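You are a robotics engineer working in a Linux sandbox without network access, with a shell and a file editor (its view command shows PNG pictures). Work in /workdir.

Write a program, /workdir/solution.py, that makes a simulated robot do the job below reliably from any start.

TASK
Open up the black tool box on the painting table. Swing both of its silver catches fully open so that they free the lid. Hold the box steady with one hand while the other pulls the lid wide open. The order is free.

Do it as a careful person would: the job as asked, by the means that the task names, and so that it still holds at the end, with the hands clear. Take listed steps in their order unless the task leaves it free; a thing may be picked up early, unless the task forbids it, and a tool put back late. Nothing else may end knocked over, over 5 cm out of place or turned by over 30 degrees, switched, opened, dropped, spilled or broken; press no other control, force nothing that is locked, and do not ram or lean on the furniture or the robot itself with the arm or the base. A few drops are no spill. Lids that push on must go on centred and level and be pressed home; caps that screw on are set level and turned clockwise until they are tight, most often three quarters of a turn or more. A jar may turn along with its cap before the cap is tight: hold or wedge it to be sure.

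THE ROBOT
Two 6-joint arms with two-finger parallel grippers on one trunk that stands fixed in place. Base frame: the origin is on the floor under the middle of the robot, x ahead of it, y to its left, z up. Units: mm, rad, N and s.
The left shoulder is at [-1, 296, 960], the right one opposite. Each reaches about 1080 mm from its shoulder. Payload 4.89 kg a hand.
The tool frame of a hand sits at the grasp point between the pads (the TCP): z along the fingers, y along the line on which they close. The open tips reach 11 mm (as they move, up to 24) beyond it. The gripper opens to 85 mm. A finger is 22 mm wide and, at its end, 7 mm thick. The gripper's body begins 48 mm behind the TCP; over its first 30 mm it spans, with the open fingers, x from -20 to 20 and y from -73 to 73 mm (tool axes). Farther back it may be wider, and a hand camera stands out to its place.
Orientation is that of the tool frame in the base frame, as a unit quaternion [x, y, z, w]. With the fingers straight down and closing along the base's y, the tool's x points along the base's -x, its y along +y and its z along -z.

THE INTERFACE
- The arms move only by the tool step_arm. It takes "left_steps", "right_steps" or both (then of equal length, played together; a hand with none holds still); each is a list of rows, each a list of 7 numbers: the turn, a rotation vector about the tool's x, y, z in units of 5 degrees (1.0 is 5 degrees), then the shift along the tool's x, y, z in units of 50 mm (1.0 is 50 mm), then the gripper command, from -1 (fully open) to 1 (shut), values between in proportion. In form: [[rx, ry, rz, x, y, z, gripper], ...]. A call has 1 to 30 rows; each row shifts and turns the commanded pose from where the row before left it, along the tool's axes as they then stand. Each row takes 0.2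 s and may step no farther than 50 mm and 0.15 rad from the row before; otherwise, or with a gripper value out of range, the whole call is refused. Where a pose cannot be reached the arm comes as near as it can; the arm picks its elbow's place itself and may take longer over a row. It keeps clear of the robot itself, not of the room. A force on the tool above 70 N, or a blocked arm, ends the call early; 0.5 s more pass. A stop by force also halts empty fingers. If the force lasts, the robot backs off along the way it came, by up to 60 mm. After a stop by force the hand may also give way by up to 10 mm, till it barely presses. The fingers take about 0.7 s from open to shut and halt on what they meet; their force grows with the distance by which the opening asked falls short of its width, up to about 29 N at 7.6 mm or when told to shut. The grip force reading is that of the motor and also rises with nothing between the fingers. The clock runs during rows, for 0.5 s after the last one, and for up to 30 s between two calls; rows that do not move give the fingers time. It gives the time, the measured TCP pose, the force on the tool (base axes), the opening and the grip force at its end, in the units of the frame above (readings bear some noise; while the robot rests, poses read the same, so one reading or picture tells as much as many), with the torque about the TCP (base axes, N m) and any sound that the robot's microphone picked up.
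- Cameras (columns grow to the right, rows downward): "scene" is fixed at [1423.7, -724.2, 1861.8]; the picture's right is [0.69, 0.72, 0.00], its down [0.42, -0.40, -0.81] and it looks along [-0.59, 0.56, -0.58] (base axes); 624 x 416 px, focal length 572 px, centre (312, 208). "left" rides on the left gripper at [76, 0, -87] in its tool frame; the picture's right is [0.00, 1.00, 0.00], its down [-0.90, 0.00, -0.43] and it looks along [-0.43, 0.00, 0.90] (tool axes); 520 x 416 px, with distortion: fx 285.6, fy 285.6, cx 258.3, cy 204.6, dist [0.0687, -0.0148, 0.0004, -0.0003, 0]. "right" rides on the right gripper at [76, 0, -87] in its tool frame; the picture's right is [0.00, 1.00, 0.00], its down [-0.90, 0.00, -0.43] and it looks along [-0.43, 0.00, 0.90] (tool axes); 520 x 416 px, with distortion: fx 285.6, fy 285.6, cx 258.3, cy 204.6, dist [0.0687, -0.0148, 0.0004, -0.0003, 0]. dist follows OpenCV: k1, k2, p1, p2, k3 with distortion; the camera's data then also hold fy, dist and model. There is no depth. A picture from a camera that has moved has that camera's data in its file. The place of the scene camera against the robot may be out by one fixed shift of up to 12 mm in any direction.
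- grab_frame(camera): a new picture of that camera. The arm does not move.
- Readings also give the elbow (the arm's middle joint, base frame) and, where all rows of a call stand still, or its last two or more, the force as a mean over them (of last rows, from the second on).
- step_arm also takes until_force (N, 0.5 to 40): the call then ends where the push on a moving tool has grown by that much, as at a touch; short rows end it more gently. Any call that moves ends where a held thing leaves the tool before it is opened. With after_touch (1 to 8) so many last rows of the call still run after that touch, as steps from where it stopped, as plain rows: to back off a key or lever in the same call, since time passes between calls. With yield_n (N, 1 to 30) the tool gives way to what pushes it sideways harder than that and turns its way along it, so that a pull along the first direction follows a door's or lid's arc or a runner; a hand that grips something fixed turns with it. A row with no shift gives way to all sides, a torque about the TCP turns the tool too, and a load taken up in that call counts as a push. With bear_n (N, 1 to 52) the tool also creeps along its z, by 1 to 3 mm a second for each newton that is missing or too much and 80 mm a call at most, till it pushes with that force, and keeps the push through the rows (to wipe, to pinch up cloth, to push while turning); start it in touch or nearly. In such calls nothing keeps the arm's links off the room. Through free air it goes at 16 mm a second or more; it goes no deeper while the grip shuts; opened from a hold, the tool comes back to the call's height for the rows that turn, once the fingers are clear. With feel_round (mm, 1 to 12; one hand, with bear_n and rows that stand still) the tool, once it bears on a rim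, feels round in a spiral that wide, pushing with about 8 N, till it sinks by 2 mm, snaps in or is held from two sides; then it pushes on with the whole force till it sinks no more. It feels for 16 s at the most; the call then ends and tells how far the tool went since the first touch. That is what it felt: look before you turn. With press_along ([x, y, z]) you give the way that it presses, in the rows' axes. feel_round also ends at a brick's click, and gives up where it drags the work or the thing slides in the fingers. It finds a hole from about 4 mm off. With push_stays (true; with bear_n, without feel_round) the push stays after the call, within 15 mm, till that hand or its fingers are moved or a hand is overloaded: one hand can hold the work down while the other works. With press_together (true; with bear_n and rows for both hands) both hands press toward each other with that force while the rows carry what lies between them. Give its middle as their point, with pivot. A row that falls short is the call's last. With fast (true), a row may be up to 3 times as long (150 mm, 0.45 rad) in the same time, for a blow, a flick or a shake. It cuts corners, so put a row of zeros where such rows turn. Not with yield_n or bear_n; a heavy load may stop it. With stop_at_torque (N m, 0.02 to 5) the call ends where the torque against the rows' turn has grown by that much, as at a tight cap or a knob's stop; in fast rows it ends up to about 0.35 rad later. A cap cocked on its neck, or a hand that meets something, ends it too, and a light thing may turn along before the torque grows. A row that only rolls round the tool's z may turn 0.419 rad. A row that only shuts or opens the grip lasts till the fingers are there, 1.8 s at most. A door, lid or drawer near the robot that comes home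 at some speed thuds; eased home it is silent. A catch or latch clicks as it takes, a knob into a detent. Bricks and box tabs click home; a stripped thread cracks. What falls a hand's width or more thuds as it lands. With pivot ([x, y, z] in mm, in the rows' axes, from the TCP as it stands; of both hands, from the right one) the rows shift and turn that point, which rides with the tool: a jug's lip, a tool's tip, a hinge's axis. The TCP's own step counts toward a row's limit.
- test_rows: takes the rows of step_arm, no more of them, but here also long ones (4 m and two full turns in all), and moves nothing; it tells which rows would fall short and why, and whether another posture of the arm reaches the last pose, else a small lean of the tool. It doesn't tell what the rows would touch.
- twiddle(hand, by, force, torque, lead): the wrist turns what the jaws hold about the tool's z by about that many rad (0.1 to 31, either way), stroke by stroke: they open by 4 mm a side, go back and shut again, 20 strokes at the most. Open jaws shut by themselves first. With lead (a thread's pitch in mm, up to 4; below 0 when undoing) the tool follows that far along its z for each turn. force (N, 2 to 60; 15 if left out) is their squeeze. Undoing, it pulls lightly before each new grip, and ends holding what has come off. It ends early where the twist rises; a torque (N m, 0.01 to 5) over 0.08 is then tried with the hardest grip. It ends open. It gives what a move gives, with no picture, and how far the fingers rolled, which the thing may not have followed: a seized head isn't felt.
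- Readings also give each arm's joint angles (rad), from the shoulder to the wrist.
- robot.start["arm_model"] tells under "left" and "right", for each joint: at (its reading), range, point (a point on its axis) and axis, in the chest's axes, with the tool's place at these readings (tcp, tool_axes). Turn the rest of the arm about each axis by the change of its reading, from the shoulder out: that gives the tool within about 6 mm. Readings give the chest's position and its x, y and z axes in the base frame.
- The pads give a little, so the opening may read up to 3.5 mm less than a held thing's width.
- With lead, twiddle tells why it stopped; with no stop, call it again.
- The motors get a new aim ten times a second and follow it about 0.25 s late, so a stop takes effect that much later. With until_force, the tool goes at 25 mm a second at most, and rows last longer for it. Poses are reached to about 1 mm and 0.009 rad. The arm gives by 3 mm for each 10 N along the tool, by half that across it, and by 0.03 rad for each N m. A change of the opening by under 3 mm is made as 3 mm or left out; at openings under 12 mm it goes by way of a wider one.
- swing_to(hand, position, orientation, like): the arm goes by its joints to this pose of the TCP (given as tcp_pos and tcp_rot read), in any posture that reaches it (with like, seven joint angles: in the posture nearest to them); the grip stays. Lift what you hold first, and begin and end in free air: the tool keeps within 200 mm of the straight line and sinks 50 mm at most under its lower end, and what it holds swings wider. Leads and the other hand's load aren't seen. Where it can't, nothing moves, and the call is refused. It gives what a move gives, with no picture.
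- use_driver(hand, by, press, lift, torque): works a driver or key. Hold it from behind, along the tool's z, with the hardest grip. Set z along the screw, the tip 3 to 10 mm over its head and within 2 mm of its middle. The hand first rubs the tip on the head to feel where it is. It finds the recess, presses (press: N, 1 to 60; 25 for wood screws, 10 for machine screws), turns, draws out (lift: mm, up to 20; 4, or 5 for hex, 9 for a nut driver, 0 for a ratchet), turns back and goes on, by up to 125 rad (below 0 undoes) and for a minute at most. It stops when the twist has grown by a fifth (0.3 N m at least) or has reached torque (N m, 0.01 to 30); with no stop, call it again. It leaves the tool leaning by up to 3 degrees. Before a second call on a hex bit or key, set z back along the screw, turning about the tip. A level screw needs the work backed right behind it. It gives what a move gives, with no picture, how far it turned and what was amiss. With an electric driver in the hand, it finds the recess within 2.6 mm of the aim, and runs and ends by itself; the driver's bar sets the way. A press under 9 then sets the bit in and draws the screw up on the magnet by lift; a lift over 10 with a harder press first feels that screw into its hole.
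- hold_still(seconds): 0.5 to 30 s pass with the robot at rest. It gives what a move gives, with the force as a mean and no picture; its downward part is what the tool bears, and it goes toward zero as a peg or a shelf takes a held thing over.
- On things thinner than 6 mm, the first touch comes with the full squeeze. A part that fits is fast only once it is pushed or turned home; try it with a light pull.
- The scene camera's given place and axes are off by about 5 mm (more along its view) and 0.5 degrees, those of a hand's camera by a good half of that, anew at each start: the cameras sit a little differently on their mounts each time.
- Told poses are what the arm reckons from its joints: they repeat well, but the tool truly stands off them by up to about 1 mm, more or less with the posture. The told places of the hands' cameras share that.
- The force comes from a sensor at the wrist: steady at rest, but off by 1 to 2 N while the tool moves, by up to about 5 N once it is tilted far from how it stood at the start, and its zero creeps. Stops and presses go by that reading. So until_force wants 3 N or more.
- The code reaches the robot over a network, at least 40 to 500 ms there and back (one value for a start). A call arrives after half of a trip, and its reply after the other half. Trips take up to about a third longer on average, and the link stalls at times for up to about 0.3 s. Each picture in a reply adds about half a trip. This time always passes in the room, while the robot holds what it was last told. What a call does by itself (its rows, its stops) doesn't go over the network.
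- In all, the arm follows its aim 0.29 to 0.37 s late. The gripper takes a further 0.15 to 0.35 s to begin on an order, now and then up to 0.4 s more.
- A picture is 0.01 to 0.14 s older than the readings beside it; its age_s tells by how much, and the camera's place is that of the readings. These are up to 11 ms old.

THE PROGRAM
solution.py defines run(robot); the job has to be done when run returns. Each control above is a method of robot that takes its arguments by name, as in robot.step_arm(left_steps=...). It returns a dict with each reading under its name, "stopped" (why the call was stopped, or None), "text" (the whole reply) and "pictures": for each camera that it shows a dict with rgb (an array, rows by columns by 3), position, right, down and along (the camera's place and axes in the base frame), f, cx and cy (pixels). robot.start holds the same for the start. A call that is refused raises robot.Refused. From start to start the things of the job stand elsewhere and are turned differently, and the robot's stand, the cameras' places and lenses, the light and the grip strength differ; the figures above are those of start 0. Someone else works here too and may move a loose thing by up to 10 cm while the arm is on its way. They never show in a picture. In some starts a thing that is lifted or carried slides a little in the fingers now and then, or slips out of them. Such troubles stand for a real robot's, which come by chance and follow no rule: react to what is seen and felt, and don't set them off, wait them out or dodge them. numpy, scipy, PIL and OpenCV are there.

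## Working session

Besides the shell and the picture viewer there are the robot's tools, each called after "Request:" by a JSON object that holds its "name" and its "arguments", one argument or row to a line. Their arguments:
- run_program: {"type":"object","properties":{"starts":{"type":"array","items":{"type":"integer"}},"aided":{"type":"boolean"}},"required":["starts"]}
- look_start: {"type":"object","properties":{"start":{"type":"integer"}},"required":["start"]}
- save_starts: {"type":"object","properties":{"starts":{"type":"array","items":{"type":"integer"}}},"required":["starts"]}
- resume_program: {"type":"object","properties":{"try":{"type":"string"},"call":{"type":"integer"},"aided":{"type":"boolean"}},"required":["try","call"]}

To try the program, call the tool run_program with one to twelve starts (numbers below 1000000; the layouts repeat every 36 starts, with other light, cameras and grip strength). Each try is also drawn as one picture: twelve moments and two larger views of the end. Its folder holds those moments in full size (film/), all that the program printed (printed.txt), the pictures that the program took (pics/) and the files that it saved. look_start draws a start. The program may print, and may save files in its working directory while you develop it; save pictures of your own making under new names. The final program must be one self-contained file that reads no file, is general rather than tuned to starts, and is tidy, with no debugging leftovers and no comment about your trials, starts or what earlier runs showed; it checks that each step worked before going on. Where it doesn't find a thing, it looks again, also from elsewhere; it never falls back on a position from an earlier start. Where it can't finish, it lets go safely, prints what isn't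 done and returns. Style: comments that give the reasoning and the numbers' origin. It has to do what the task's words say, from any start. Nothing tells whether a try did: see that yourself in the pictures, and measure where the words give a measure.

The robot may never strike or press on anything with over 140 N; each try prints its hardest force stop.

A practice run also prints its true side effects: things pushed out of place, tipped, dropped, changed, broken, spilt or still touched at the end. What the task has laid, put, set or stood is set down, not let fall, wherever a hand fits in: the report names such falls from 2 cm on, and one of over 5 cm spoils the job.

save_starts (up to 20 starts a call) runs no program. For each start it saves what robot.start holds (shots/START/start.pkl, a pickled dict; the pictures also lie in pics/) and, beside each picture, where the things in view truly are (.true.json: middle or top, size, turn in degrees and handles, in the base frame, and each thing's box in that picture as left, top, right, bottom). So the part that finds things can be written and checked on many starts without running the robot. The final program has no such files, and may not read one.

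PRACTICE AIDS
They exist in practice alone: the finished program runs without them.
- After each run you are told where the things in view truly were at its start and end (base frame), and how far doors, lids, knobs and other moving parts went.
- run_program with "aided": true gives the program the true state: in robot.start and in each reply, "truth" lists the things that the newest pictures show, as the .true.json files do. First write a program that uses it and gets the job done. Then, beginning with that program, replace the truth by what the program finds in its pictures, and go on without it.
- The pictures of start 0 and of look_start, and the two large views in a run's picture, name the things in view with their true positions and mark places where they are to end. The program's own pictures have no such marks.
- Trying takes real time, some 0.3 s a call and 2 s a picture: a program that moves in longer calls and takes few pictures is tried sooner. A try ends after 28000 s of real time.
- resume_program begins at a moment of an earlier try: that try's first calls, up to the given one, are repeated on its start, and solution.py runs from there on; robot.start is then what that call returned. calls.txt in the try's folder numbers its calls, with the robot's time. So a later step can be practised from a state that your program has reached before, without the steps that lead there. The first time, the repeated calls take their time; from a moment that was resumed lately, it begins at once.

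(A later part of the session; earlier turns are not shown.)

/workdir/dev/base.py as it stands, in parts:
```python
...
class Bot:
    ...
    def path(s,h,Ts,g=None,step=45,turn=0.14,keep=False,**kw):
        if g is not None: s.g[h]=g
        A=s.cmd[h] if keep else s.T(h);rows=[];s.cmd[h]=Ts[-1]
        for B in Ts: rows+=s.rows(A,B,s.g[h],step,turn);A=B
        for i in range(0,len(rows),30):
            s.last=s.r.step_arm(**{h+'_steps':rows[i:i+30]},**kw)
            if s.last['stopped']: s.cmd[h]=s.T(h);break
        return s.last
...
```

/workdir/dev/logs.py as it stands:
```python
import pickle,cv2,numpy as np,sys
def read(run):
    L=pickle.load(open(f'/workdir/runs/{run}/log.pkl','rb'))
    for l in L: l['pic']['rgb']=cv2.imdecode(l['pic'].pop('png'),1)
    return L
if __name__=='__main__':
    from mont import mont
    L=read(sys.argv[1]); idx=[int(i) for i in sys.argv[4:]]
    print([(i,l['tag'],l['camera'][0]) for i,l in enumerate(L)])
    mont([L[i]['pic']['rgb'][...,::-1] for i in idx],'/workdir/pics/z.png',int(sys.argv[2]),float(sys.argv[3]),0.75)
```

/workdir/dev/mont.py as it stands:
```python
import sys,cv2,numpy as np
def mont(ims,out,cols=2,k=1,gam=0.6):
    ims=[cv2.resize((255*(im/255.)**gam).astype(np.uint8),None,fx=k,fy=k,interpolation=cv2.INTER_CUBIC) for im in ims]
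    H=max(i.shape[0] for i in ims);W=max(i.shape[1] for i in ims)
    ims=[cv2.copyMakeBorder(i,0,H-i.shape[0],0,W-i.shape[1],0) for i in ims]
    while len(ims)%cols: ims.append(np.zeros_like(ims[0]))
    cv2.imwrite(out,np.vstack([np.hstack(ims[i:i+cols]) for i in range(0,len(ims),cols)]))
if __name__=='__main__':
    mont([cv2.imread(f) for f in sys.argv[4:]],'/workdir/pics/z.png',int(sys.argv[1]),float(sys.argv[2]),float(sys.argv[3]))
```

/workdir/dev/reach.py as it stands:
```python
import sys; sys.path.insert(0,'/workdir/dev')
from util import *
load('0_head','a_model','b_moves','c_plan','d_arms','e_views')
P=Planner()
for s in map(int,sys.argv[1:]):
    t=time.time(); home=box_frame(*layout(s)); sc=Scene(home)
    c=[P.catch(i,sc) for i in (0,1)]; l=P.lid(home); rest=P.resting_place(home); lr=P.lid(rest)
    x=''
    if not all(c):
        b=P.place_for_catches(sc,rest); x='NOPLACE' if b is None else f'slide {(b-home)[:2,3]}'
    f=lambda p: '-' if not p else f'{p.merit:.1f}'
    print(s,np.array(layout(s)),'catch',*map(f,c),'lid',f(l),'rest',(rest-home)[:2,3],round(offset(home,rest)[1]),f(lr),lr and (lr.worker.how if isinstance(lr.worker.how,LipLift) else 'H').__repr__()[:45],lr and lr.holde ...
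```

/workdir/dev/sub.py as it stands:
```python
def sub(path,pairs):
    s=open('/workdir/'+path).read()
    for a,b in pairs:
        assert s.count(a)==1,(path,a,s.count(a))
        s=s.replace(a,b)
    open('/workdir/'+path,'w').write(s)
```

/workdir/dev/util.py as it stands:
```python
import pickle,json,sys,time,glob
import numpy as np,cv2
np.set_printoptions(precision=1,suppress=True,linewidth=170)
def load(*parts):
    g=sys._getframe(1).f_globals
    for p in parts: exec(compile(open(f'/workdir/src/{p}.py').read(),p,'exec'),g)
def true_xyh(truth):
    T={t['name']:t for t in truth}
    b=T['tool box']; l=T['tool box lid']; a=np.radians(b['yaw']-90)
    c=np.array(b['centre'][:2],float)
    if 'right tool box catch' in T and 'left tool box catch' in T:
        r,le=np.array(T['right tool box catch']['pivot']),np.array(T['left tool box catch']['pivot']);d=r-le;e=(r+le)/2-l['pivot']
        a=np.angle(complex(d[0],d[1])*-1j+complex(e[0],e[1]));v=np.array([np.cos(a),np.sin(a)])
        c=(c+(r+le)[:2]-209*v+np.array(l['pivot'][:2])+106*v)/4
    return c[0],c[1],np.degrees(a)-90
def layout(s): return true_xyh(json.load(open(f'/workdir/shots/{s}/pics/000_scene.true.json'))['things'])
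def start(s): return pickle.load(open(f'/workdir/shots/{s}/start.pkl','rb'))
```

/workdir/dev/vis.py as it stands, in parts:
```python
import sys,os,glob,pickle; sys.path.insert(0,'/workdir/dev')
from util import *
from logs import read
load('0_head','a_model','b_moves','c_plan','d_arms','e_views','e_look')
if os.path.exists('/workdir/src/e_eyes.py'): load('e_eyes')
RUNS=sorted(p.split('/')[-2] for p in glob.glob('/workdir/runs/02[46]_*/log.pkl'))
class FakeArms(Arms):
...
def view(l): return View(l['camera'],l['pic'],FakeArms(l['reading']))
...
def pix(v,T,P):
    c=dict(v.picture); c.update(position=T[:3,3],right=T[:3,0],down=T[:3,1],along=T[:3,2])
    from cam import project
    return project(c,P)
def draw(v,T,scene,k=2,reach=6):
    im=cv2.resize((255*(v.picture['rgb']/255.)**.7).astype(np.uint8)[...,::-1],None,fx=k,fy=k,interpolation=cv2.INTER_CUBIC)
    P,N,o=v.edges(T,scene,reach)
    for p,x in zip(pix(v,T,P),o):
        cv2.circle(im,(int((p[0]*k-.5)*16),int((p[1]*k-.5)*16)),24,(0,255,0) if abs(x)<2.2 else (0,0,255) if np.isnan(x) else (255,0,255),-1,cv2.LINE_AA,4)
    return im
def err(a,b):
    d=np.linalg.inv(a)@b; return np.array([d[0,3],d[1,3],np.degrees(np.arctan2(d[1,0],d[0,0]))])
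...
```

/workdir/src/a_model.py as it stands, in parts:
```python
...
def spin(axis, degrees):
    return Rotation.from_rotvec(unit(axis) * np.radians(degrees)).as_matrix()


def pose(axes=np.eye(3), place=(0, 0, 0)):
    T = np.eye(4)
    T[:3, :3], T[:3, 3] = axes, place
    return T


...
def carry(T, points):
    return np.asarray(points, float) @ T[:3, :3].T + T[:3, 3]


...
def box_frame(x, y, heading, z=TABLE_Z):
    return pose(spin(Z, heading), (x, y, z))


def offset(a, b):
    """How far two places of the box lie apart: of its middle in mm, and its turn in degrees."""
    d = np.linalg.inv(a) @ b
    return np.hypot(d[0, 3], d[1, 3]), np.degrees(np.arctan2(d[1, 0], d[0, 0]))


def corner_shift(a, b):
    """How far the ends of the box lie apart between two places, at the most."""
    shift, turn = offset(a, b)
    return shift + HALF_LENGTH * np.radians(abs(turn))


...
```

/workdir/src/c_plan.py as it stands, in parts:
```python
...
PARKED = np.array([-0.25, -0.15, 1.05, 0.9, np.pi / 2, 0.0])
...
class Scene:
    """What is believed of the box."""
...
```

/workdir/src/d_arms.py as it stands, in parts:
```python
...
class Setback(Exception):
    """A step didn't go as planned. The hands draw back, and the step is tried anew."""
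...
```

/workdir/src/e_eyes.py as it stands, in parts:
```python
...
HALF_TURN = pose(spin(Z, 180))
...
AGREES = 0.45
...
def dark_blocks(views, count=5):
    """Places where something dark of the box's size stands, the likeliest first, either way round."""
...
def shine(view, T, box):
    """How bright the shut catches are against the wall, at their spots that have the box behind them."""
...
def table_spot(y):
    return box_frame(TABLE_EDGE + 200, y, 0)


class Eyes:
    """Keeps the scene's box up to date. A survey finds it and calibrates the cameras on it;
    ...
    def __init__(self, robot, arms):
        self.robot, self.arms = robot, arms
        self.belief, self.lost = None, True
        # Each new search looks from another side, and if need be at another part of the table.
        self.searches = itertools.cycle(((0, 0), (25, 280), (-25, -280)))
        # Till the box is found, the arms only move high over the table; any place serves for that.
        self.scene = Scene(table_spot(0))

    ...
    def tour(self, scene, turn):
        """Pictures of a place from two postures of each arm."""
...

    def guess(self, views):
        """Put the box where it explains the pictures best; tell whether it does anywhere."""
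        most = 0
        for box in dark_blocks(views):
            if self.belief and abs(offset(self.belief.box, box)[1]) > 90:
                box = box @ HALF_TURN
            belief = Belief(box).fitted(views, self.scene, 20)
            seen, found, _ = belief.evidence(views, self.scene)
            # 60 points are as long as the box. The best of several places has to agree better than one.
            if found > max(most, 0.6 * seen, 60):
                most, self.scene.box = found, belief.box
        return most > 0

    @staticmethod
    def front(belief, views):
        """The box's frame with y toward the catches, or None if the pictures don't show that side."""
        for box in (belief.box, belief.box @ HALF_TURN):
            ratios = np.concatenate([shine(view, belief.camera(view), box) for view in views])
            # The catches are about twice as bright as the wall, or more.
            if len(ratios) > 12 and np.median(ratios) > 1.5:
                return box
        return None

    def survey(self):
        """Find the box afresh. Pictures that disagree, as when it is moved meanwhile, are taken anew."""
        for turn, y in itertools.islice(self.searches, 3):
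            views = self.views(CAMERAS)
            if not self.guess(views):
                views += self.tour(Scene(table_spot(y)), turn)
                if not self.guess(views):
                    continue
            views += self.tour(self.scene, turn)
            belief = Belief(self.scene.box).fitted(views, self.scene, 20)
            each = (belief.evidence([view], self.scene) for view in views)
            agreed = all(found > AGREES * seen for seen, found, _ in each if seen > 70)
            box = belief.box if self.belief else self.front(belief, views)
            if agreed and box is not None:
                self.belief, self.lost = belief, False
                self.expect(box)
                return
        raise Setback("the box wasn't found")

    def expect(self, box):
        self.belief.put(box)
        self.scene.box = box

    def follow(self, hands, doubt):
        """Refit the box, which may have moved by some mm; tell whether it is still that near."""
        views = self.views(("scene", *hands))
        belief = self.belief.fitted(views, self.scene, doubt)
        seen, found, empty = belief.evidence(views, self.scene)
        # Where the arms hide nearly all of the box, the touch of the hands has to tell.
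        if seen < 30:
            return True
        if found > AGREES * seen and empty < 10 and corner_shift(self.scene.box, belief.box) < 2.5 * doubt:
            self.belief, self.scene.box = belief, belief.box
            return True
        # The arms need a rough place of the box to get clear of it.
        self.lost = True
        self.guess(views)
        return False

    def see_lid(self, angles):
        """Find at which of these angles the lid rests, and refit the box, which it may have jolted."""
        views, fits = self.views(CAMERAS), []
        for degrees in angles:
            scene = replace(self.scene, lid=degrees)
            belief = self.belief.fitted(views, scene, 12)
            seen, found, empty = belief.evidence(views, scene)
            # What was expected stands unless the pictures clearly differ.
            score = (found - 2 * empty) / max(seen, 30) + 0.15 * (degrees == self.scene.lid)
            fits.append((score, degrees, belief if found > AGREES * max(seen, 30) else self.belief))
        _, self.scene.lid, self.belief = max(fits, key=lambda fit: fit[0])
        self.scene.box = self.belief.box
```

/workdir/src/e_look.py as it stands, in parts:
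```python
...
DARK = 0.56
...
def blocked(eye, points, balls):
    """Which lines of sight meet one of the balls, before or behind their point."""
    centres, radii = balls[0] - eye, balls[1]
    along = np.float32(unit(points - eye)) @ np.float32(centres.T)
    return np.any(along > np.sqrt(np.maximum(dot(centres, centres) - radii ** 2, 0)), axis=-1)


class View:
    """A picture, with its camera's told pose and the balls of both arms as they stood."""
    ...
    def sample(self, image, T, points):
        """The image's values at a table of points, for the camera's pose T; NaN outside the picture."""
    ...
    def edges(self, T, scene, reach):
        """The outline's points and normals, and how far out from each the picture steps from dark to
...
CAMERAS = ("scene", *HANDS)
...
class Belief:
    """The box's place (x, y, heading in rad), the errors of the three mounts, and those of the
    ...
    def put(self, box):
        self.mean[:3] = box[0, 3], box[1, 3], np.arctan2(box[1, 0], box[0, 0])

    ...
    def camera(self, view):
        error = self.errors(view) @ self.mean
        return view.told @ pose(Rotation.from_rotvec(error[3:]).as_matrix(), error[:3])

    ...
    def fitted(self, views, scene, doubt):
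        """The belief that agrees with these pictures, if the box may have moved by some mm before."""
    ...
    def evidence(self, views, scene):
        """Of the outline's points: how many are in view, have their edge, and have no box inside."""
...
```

Request:
{"name": "run_program", "arguments": {
  "starts": [199],
  "aided": true
}}

```text
start 199: the program ran to its end; ended at 255 s after 85 calls; force stops 0; side effects: toolbox was pushed out of place; picture: runs/032_start199/film.png
truly, at the start (base frame, mm): left tool box catch middle [939.0, 2.0, 1046.0], turned to 0.0 degrees (shut 0.0, open 70.0); right tool box catch middle [1045.0, 237.0, 1046.0], turned to 0.0 degrees (shut 0.0, open 70.0); tool box middle [889.0, 166.0, 961.0], turned 66.0 degrees; tool box lid middle [892.0, 164.0, 1086.0], turned to -0.0 degrees (shut 0.0, open 105.0)
truly, at the end (base frame, mm): left tool box catch middle [717.0, 1.0, 1046.0], turned to 0.0 degrees (shut 0.0, open 70.0); right tool box catch middle [852.0, 221.0, 1046.0], turned to 0.0 degrees (shut 0.0, open 70.0); tool box middle [688.0, 170.0, 962.0], turned 59.0 degrees; tool box lid middle [691.0, 168.0, 1086.0], turned to -0.0 degrees (shut 0.0, open 105.0)
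truly, parts that move: left tool box catch turns from 0 (shut) to 70 (open) degrees: 0 at the start, 0 to 0 on the way, 0 at the end; right tool box catch turns from 0 (shut) to 70 (open) degrees: 0 at the start, 0 to 0 on the way, 0 at the end; tool box lid turns from 0 (shut) to 105 (open) degrees: -0 at the start, -0 to -0 on the way, -0 at the end
> survey 55.3  [ 888.7  165.4 -114.4] 91/132/2 71/72/0 34/35/0 144/160/0 141/160/0 93/139/0 85/125/0 
> follow 66.1 True [-0.  -0.2  0. ] 218/252/0 
> follow 97.0 False [-5.5  2.2 -0.3] 221/302/24 220/301/26 168/305/25 220/301/26 103/310/118 220/301/26 
> survey 143.6  [ 688.2  169.9 -121.6] 90/166/22 99/104/0 31/32/0 92/123/0 100/124/0 86/92/0 88/88/0 
> follow 158.3 False [-5.6 -1.4  0.1] 144/229/19 145/230/19 148/231/18 136/228/19 89/210/47 146/230/18 
Setback: the box isn't where it was
> survey 224.0  [ 688.9  169.1 -121.6] 90/166/23 67/69/0 32/32/0 99/125/0 107/134/0 50/94/0 66/99/0 
> follow 238.6 False [-4.  -1.8  0.2] 143/229/20 147/230/19 139/230/19 148/230/19 87/211/45 147/233/19 
Setback: the box isn't where it was
Not done: opening the right catch, opening the left catch, opening the lid
```

```bash
cd /workdir && sed -i "s/'d_arms','e_views','e_look'/'d_arms','e_look'/" dev/vis.py && sed -i "s/'d_arms','e_views'/'d_arms','e_look','e_eyes'/" dev/reach.py && cat > dev/t.py <<'EOF'
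from vis import *
L=read('032_start199')
print([(i,l['tag'],l['camera'][0]) for i,l in enumerate(L)])
vs=[view(l) for l in L[13:20]]
sc=Scene(box_frame(688.2,169.9,-121.6))
b=Belief(sc.box).fitted(vs,sc,20)
v=vs[0];T=b.camera(v)
im=draw(v,T,sc,3,7)
P,N,o=v.edges(T,sc,7)
ins=v.sample(v.vivid,T,P[:,None]-N[:,None]*[[6],[10]]).min(axis=1)
for p,x,i in zip(pix(v,T,P),o,ins):
    if not abs(x)<2.5 and i>DARK+.1: cv2.circle(im,(int(p[0]*3),int(p[1]*3)),6,(0,255,255),1); print(round(float(i),2),end=' ')
cv2.imwrite('/workdir/pics/z.png',im[420:1130,600:1500])
EOF
cd dev && python3 t.py
```

```text
[(0, 'survey', 's'), (1, 'survey', 'l'), (2, 'survey', 'r'), (3, 'survey', 'l'), (4, 'survey', 'l'), (5, 'survey', 'r'), (6, 'survey', 'r'), (7, 'follow', 's'), (8, 'follow', 'l'), (9, 'follow', 'r'), (10, 'follow', 's'), (11, 'follow', 'l'), (12, 'follow', 'r'), (13, 'survey', 's'), (14, 'survey', 'l'), (15, 'survey', 'r'), (16, 'survey', 'l'), (17, 'survey', 'l'), (18, 'survey', 'r'), (19, 'survey', 'r'), (20, 'follow', 's'), (21, 'follow', 'l'), (22, 'follow', 'r'), (23, 'survey', 's'), (24, 'survey', 'l'), (25, 'survey', 'r'), (26, 'survey', 'l'), (27, 'survey', 'l'), (28, 'survey', 'r'), (29, 'survey', 'r'), (30, 'follow', 's'), (31, 'follow', 'l'), (32, 'follow', 'r')]
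0.75 0.7 0.7 0.7 0.68 0.66 0.77 0.74 0.74 0.75 0.74 0.75 0.74 0.72 0.7 0.69 0.68 0.67 0.67 0.78 0.78 0.78 
```

View /workdir/pics/z.png

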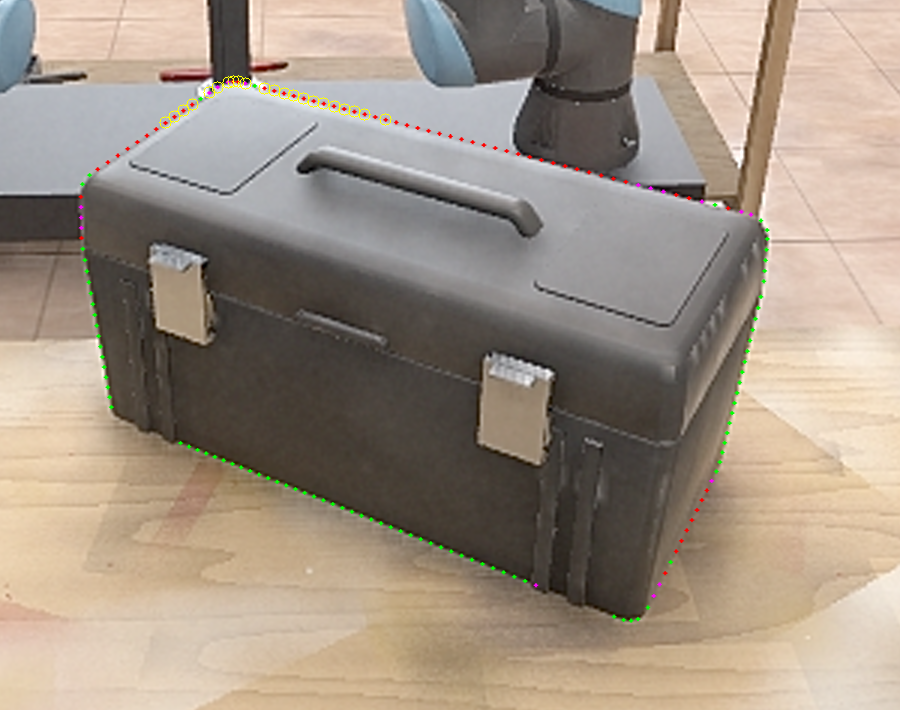

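```bash
cd /workdir && python3 - <<'EOF'
import sys; sys.path.insert(0,'/workdir/dev')
from sub import sub
p='src/e_eyes.py'
s=open(p).read()
a=s.index('    def guess(self, views):'); b=s.index('    @staticmethod\n    def front')
s=s[:a]+'''    def guess(self, views):
        """The place that explains the pictures best, or None if none does."""
        best, most = None, 0
        for box in dark_blocks(views):
            if self.belief and abs(offset(self.belief.box, box)[1]) > 90:
                box = box @ HALF_TURN
            belief = Belief(box).fitted(views, self.scene, 20)
            seen, found, _ = belief.evidence(views, self.scene)
            # 60 points are as long as the box. The best of several places has to agree better than one.
            if found > max(most, 0.6 * seen, 60):
                best, most = belief.box, found
        return best

'''+s[b:]
a=s.index('    def survey(self):'); b=s.index('    def see_lid(self')
s=s[:a]+'''    def survey(self):
        """Find the box afresh, from seven pictures or more."""
        for turn, y in itertools.islice(self.searches, 3):
            views = self.views(CAMERAS)
            box = self.guess(views)
            if box is None:
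                views += self.tour(Scene(table_spot(y)), turn)
                # Glare on the lid may hide the box from one camera, so each is also left out in turn.
                some = (views, *([v for v in views if v.camera != camera] for camera in CAMERAS))
                box = next((b for b in map(self.guess, some) if b is not None), None)
            if box is None:
                continue
            self.scene.box = box
            views += self.tour(self.scene, turn)
            belief = Belief(box).fitted(views, self.scene, 20)
            seen, found, _ = belief.evidence(views, self.scene)
            # If the box was moved meanwhile, the scene camera's first and last picture don't fit alike.
            first, last = (belief.evidence([v], self.scene).found for v in (views[0], *self.views(["scene"])))
            box = belief.box if self.belief else self.front(belief, views)
            if found > AGREES * seen and abs(first - last) < 0.1 * (first + last) + 5 and box is not None:
                self.misled = self.belief is not None and corner_shift(self.belief.box, box) < 12
                self.belief, self.lost = belief, False
                self.expect(box)
                return
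        raise Setback("the box wasn't found")

    def expect(self, box):
        self.belief.put(box)
        self.scene.box = box

    def follow(self, hands, doubt):
        """Refit the box, which may have moved by some mm; tell whether it is still that near."""
        views = self.views(("scene", *hands))
        belief = self.belief.fitted(views, self.scene, doubt)
        seen, found, empty = belief.evidence(views, self.scene)
        # Where the arms hide nearly all of the box, the touch of the hands has to tell.
        if seen < 30:
            return True
        near = corner_shift(self.scene.box, belief.box) < 2.5 * doubt
        if not (near and found > AGREES * seen and empty < 10):
            # Glare and dark things behind the box spoil the evidence, too. But then a search of the
            # whole table leads to the same place, within the 20 mm that raw cameras may be off.
            box = self.guess(views)
            if box is None and self.misled:
                return True
            if box is None or not near or corner_shift(box, belief.box) > 20:
                # The arms need a rough place of the box to get clear of it.
                self.lost, self.scene.box = True, self.scene.box if box is None else box
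                return False
        self.belief, self.scene.box = belief, belief.box
        return True

'''+s[b:]
open(p,'w').write(s)
sub(p,[('''        self.belief, self.lost = None, True
''','''        self.belief, self.lost = None, True
        # Whether the last survey found the box just where it had been doubted to be.
        self.misled = False
''')])
EOF
cat > dev/t_follow.py <<'EOF'
from vis import *
import multiprocessing as mp
cv2.setNumThreads(1)
def test(run):
    L=read(run); out=[]
    E=Eyes(None,None); i=0; rng=np.random.default_rng(len(L))
    while i<len(L):
        g=[L[i]]; i+=1
        while i<len(L) and L[i]['camera']!='scene': g.append(L[i]); i+=1
        vs=[view(l) for l in g]; s=g[0]['state']; E.scene.lid=s[2]; E.scene.catches=(s[1],s[0])
        if g[0]['tag']=='survey':
            if len(g)<7 or i>=len(L): continue
            b=Belief(box_frame(*L[i]['xyh'])).fitted(vs,E.scene,20); E.belief=b; e=b.evidence(vs,E.scene); out.append('S%.2f'%(e.found/e.seen)); continue
        if g[0]['tag']!='follow' or E.belief is None: continue
        E.views=lambda c:vs
        box=box_frame(*g[0]['xyh']); E.expect(box)
        slid=len(g)==3 and np.abs(np.delete(g[0]['reading']['left_joint angles'],2)-PARKED).max()<.1 and np.abs(np.delete(g[0]['reading']['right_joint angles'],2)-PARKED).max()<.1
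        ok=E.follow((),15 if slid else 5); keep=E.belief; true=E.scene.box; r='.' if ok else 'ALARM'
        if ok and not slid:
            for mis in (False,True):
                d=rng.uniform(15,100); a=rng.uniform(0,6.28); t=rng.normal(0,4)*rng.integers(2)
                E.misled=mis; E.belief=keep; E.expect(true@pose(spin(Z,t),(d*np.cos(a),d*np.sin(a),0)))
                if E.follow((),5): r+='[miss%s %d %d %d n%d]'%('M'*mis,d*np.cos(a),d*np.sin(a),t,len(g))
            E.misled=False
        E.belief=keep; E.expect(true); out.append(r)
    return run,' '.join(out)
if __name__=='__main__':
    runs=sorted(p.split('/')[-2] for pat in sys.argv[1:] for p in glob.glob(f'/workdir/runs/{pat}/log.pkl'))
    with mp.Pool(4) as P:
        for r in P.imap(test,runs): print(*r,flush=True)
EOF
nproc; cd dev && OMP_NUM_THREADS=1 OPENBLAS_NUM_THREADS=1 timeout 560 python3 t_follow.py '027*' '030*' '032*'
```

```text
2
027_start114 S0.87 . . . . . . . . .
027_start117 S0.93 . . . . .
027_start120 S0.83 . . .[missM -3 -68 -1 n3] . .
027_start126 S0.88 .[missM 25 3 0 n3] . . . . . .
027_start128 S0.88 . . . . . . . . .
027_start130 S0.90 . . . . .
027_start133 S0.96 . . . . .
027_start134 S0.86 . . . . .
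027_start136 S0.92 . . . . .
027_start140 S0.86 . . . . . . . . .
027_start141 S0.92 . . . . .
027_start143 S0.91 . . . . .[missM 43 -53 -3 n3]
030_start146 S0.96 . .[missM -1 -21 0 n2] . . . . . . .
030_start153 S0.93 . . . . .
030_start168 S0.97 . . . . .
030_start169 S0.96 . . . . .
030_start171 S0.93 . . . . . S0.92 .
030_start172 S0.91 . . . . .
030_start178 S0.94 . . . . .
030_start179 S0.88 . . .[miss -33 3 0 n3] .[missM 11 -82 0 n2] .[missM 13 -32 0 n3] S0.95 .[missM 28 -19 -2 n3]
032_start199 S0.75 . . S0.80 . S0.71 .
```

Request:
{"name": "save_starts", "arguments": {
  "starts": [1027,1063,1099,1135,1171,1008,1009,1010,1019,1021,1022,1039,1044,1045,1046,1055,1057,1058,1075,1207]
}}

```text
shots/1027: start.pkl, pics/000_scene.true.json, pics/000_right.true.json, pics/000_left.true.json
shots/1063: start.pkl, pics/000_scene.true.json, pics/000_right.true.json, pics/000_left.true.json
shots/1099: start.pkl, pics/000_scene.true.json, pics/000_right.true.json, pics/000_left.true.json
shots/1135: start.pkl, pics/000_scene.true.json, pics/000_right.true.json, pics/000_left.true.json
shots/1171: start.pkl, pics/000_scene.true.json, pics/000_right.true.json, pics/000_left.true.json
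shots/1008: start.pkl, pics/000_scene.true.json, pics/000_right.true.json, pics/000_left.true.json
shots/1009: start.pkl, pics/000_scene.true.json, pics/000_right.true.json, pics/000_left.true.json
shots/1010: start.pkl, pics/000_scene.true.json, pics/000_right.true.json, pics/000_left.true.json
shots/1019: start.pkl, pics/000_scene.true.json, pics/000_right.true.json, pics/000_left.true.json
shots/1021: start.pkl, pics/000_scene.true.json, pics/000_right.true.json, pics/000_left.true.json
shots/1022: start.pkl, pics/000_scene.true.json, pics/000_right.true.json, pics/000_left.true.json
shots/1039: start.pkl, pics/000_scene.true.json, pics/000_right.true.json, pics/000_left.true.json
shots/1044: start.pkl, pics/000_scene.true.json, pics/000_right.true.json, pics/000_left.true.json
shots/1045: start.pkl, pics/000_scene.true.json, pics/000_right.true.json, pics/000_left.true.json
shots/1046: start.pkl, pics/000_scene.true.json, pics/000_right.true.json, pics/000_left.true.json
shots/1055: start.pkl, pics/000_scene.true.json, pics/000_right.true.json, pics/000_left.true.json
shots/1057: start.pkl, pics/000_scene.true.json, pics/000_right.true.json, pics/000_left.true.json
shots/1058: start.pkl, pics/000_scene.true.json, pics/000_right.true.json, pics/000_left.true.json
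shots/1075: start.pkl, pics/000_scene.true.json, pics/000_right.true.json, pics/000_left.true.json
shots/1207: start.pkl, pics/000_scene.true.json, pics/000_right.true.json, pics/000_left.true.json
```

```bash
cd /workdir && cat > dev/t.py <<'EOF'
from vis import *
from mont import mont
ims=[]
for s in sorted(int(x) for x in os.listdir('/workdir/shots') if x.isdigit() and int(x)>=int(sys.argv[1])):
    st=start(s); A=FakeArms(st); vs=[View(c,st['pictures'][c],A) for c in CAMERAS]
    true=box_frame(*layout(s)); v=vs[0]
    u,w=np.meshgrid(np.linspace(-210,210,30),np.linspace(-85,85,12)); P=carry(true,np.stack([u,w,0*u+219],-1))
    top=np.where(blocked(v.told[:3,3],P,v.balls),np.nan,v.sample(v.vivid,v.told,P))
    E=Eyes(None,None); b=E.guess(vs)
    e=None if b is None else err(true,b)
    if e is not None: e[2]=(e[2]+90)%180-90
    print(s,s%36,'top',*['%.2f'%x for x in np.nanpercentile(top,(10,50,90))],e,flush=True)
    ims.append((np.nanpercentile(top,70),st['pictures']['scene']['rgb'][...,::-1]))
ims.sort(key=lambda x:-x[0]); mont([i for _,i in ims[:6]],'/workdir/pics/z.png',3,0.7,1)
EOF
cd dev && python3 t.py 1000 2>&1 | grep -v Warn
```

```text
1008 0 top 0.28 0.35 0.40 [ 2.6 -5.   0.4]
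1009 1 top 0.29 0.33 0.40 [0.4 1.  0.1]
1010 2 top 0.25 0.29 0.34 [-2.4 -0.8  0.2]
1019 11 top 0.31 0.37 0.47 [-0.7 -1.5  0.1]
1021 13 top 0.28 0.31 0.37 [-0.2  4.1 -0.2]
1022 14 top 0.35 0.39 0.48 [ 2.9  2.  -0.3]
1027 19 top 0.28 0.32 0.76 [-0.4 -3.8  0.2]
1039 31 top 0.22 0.25 0.30 [-3.4 -0.3  0.1]
1044 0 top 0.28 0.33 0.38 [ 2.5  3.8 -0. ]
1045 1 top 0.27 0.33 0.39 [ 3.4  1.8 -0. ]
1046 2 top 0.30 0.34 0.39 [1.5 1.1 0. ]
1055 11 top 0.29 0.33 0.42 [-1.2  4.  -0.2]
1057 13 top 0.27 0.33 0.60 [-2.2  3.6 -0. ]
1058 14 top 0.28 0.33 0.39 [ 1.5 -1.3  0. ]
1063 19 top 0.28 0.31 0.35 [ 0.4 -3.5  0.1]
1075 31 top 0.24 0.27 0.32 [-0.3 -3.6 -0.2]
1099 19 top 0.29 0.32 0.38 [1.3 3.4 0. ]
1135 19 top 0.29 0.33 0.40 [ 2.3 -0.3 -0.2]
1171 19 top 0.26 0.29 0.36 [1.7 3.9 0.1]
1207 19 top 0.30 0.34 0.39 [-2.6  0.5 -0.1]
```

View /workdir/pics/z.png

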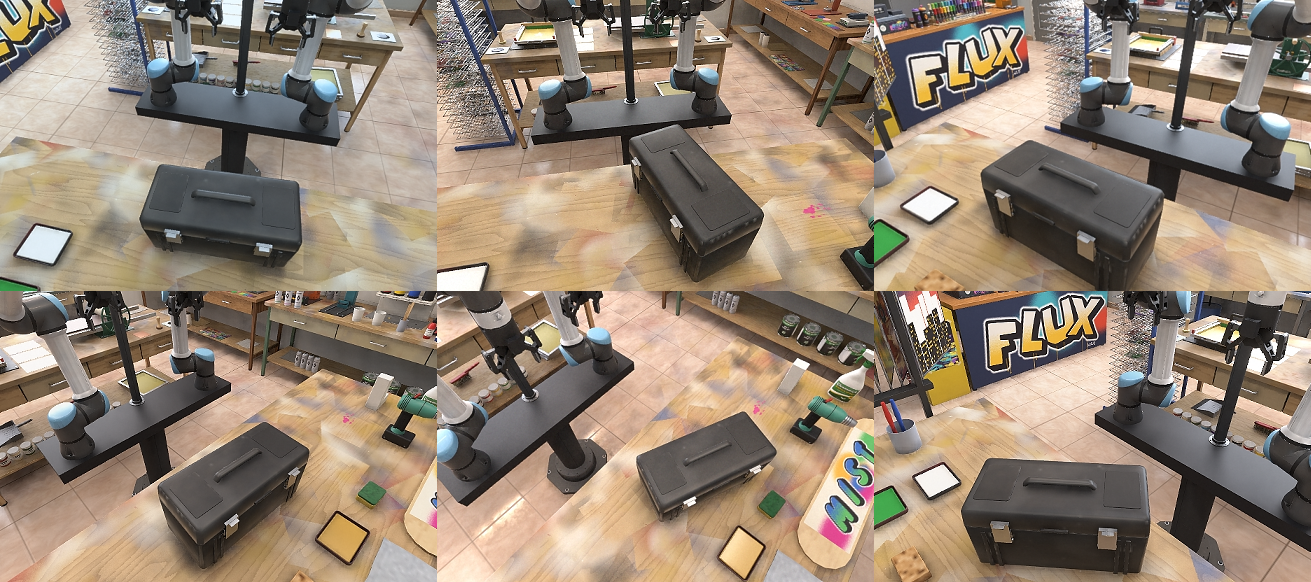

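```bash
cd /workdir && cat > dev/t.py <<'EOF'
from vis import *
def sides(b,vs,box):
    r=[]
    for B in (box,box@HALF_TURN):
        x=np.concatenate([shine(v,b.camera(v),B) for v in vs]); r.append(np.median(x) if len(x)>12 else np.nan)
    return r
R=[]
for s in sorted(int(x) for x in os.listdir('/workdir/shots') if x.isdigit()):
    st=start(s); A=FakeArms(st); vs=[View('scene',st['pictures']['scene'],A)]
    true=box_frame(*layout(s)); b=Belief(true).fitted(vs,Scene(true),5)
    R.append(sides(b,vs,b.box))
R=np.array(R); np.set_printoptions(precision=2); print('scene front',np.sort(R[:,0])); print('scene back',np.sort(R[:,1])[:10])
R=[]
for p in sorted(glob.glob('/workdir/runs/0[23]*/log.pkl')):
    run=p.split('/')[-2]
    if run[:3] not in('024','026','027','028','032'): continue
    L=read(run); old=run[:3] in('024','026')
    g=L[:8] if old else L[:7]; vs=[view(l) for l in g]
    true=box_frame(*layout(int(run.split('start')[1])%36)); b=Belief(true).fitted(vs,Scene(true),20)
    R.append(sides(b,vs,b.box))
R=np.array(R); print('front',np.sort(R[:,0])); print('back',np.sort(R[:,1]))
EOF
cd dev && python3 t.py 2>&1 | grep -v Warn
```

```text
scene front [1.1  1.2  1.2  1.26 1.33 1.36 1.57 1.69 1.8  1.89 1.93 1.93 1.95 1.98 2.   2.06 2.07 2.08 2.08 2.11 2.12 2.12 2.13 2.13 2.14 2.14 2.15 2.17 2.19 2.26 2.26 2.31 2.32
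 2.33 2.39 2.44 2.47 2.61 2.61 2.62 2.64 2.65 2.69 2.69 2.8  2.8  2.95 2.96 2.97 3.   3.1  3.14 3.23 3.31 3.62 3.64]
scene back [nan nan nan nan nan nan nan nan nan nan]
front [1.78 1.85 1.94 1.96 1.97 2.02 2.02 2.05 2.06 2.09 2.1  2.11 2.13 2.17 2.28 2.28 2.28 2.35 2.35 2.38 2.4  2.48 2.5  2.53 2.55 2.55 2.55 2.58 2.61 2.69 2.73 2.78 2.85
 2.91 2.91 2.97 2.98 2.99 2.99 3.21 3.34]
back [0.8  0.81 0.82 0.82 0.82 0.82 0.82 0.83 0.85 0.85 0.87 0.87 0.88 0.88 0.89 0.91 0.93 0.94 0.94  nan  nan  nan  nan  nan  nan  nan  nan  nan  nan  nan  nan  nan  nan
  nan  nan  nan  nan  nan  nan  nan  nan]
```

```bash
cd /workdir && cat > dev/t.py <<'EOF'
from vis import *
from mont import mont
ims=[]
for s in sorted(int(x) for x in os.listdir('/workdir/shots') if x.isdigit()):
    st=start(s); A=FakeArms(st); v=View('scene',st['pictures']['scene'],A)
    true=box_frame(*layout(s)); b=Belief(true).fitted([v],Scene(true),5); T=b.camera(v)
    x=shine(v,T,b.box)
    if np.median(x)<1.85:
        print(s,s%36,np.array(layout(s)),'eye',carry(np.linalg.inv(true),T[:3,3]),len(x),np.round(np.percentile(x,(10,30,50,70,90)),2).tolist())
        c=pix(v,T,carry(true,[[0,100,130]]))[0].astype(int); im=cv2.copyMakeBorder(v.picture['rgb'],200,200,200,200,cv2.BORDER_CONSTANT)[c[1]+110:c[1]+290,c[0]+80:c[0]+320]
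        ims.append(np.ascontiguousarray(im[...,::-1]))
mont(ims,'/workdir/pics/z.png',3,1.7,1)
EOF
cd dev && python3 t.py 2>&1 | grep -v Warn
```

```text
3 3 [ 856.   189.9 -241.9] eye [-577.1  263.8  927.8] 48 [1.38, 1.54, 1.57, 1.61, 2.33]
24 24 [ 847.7  -42.3 -222.8] eye [-450.   306.5  948.5] 56 [1.56, 1.61, 1.69, 2.34, 2.95]
25 25 [ 774.8  337.6 -189.7] eye [-225.5 1131.8  979.3] 56 [0.74, 0.83, 1.1, 2.6, 3.15]
29 29 [803.6 -66.   79.8] eye [705.  238.  702.3] 30 [1.2, 1.34, 1.36, 1.36, 1.38]
33 33 [ 805.5 -326.1   82.6] eye [719.4 258.  755.9] 39 [1.21, 1.25, 1.26, 1.32, 1.56]
1009 1 [ 850.3 -175.1  -94.9] eye [581.6 239.6 814.5] 37 [1.27, 1.31, 1.33, 1.48, 2.46]
1027 19 [ 889.3  165.6 -114.2] eye [714.5 271.1 812.3] 45 [1.06, 1.15, 1.2, 1.22, 1.92]
1044 0 [851.  -37.2 -93.4] eye [355.3 271.9 906.2] 56 [1.57, 1.72, 1.8, 2.94, 3.3]
1099 19 [ 889.3  165.6 -114.2] eye [672.4 253.1 828.5] 37 [1.05, 1.12, 1.2, 1.24, 1.81]
```

View /workdir/pics/z.png

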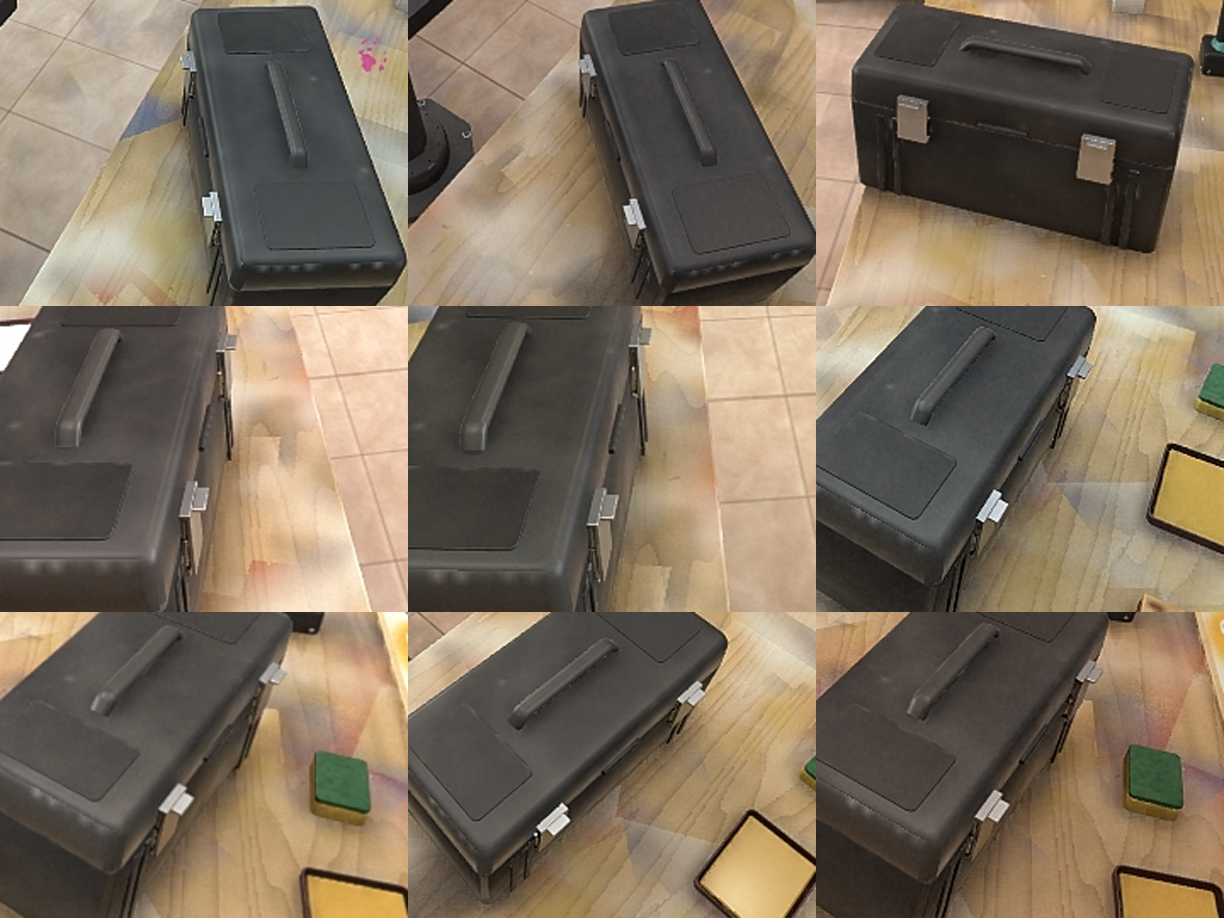

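```bash
cd /workdir && cat > dev/t.py <<'EOF'
from vis import *
def sides(b,vs,box):
    r=[]
    for B in (box,box@HALF_TURN):
        x=np.concatenate([shine(v,b.camera(v),B) for v in vs]); r.append(np.mean(x) if len(x)>12 else np.nan)
    return r
R=[]
for s in sorted(int(x) for x in os.listdir('/workdir/shots') if x.isdigit()):
    st=start(s); A=FakeArms(st); vs=[View('scene',st['pictures']['scene'],A)]
    true=box_frame(*layout(s)); b=Belief(true).fitted(vs,Scene(true),20)
    R.append(sides(b,vs,b.box))
R=np.array(R); np.set_printoptions(precision=2); print('scene front',np.sort(R[:,0])[:15])
R=[];B=[]
for p in sorted(glob.glob('/workdir/runs/0[23]*/log.pkl')):
    run=p.split('/')[-2]
    if run[:3] not in('024','026','027','028','032'): continue
    L=read(run); old=run[:3] in('024','026')
    g=L[:8] if old else L[:7]; vs=[view(l) for l in g]
    true=box_frame(*layout(int(run.split('start')[1])%36)); b=Belief(true).fitted(vs,Scene(true),20)
    R.append(sides(b,vs,b.box)); B+=[sides(b,[v],b.box)[1] for v in vs]
    if np.isnan(R[-1][1]) and np.isnan(sides(b,vs[1:],b.box)[0]): print('hands see neither',run,R[-1])
R=np.array(R); print('front',np.sort(R[:,0])[:10]); print('back',np.sort(R[:,1])[:20]); B=np.array(B); print('back single',np.sort(B[np.isfinite(B)])[[0,1,2,-5,-4,-3,-2,-1]])
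EOF
cd dev && python3 t.py 2>&1 | grep -v Warn
```

```text
scene front [1.28 1.29 1.29 1.32 1.56 1.69 1.96 1.99 2.03 2.12 2.13 2.14 2.15 2.15 2.16]
front [2.04 2.06 2.08 2.11 2.13 2.15 2.17 2.17 2.2  2.22]
back [0.78 0.82 0.82 0.82 0.83 0.83 0.83 0.83 0.85 0.86 0.86 0.86 0.86 0.87 0.91 0.91 0.91 0.93 0.98  nan]
back single [0.75 0.75 0.75 0.97 0.99 1.   1.01 1.18]
```

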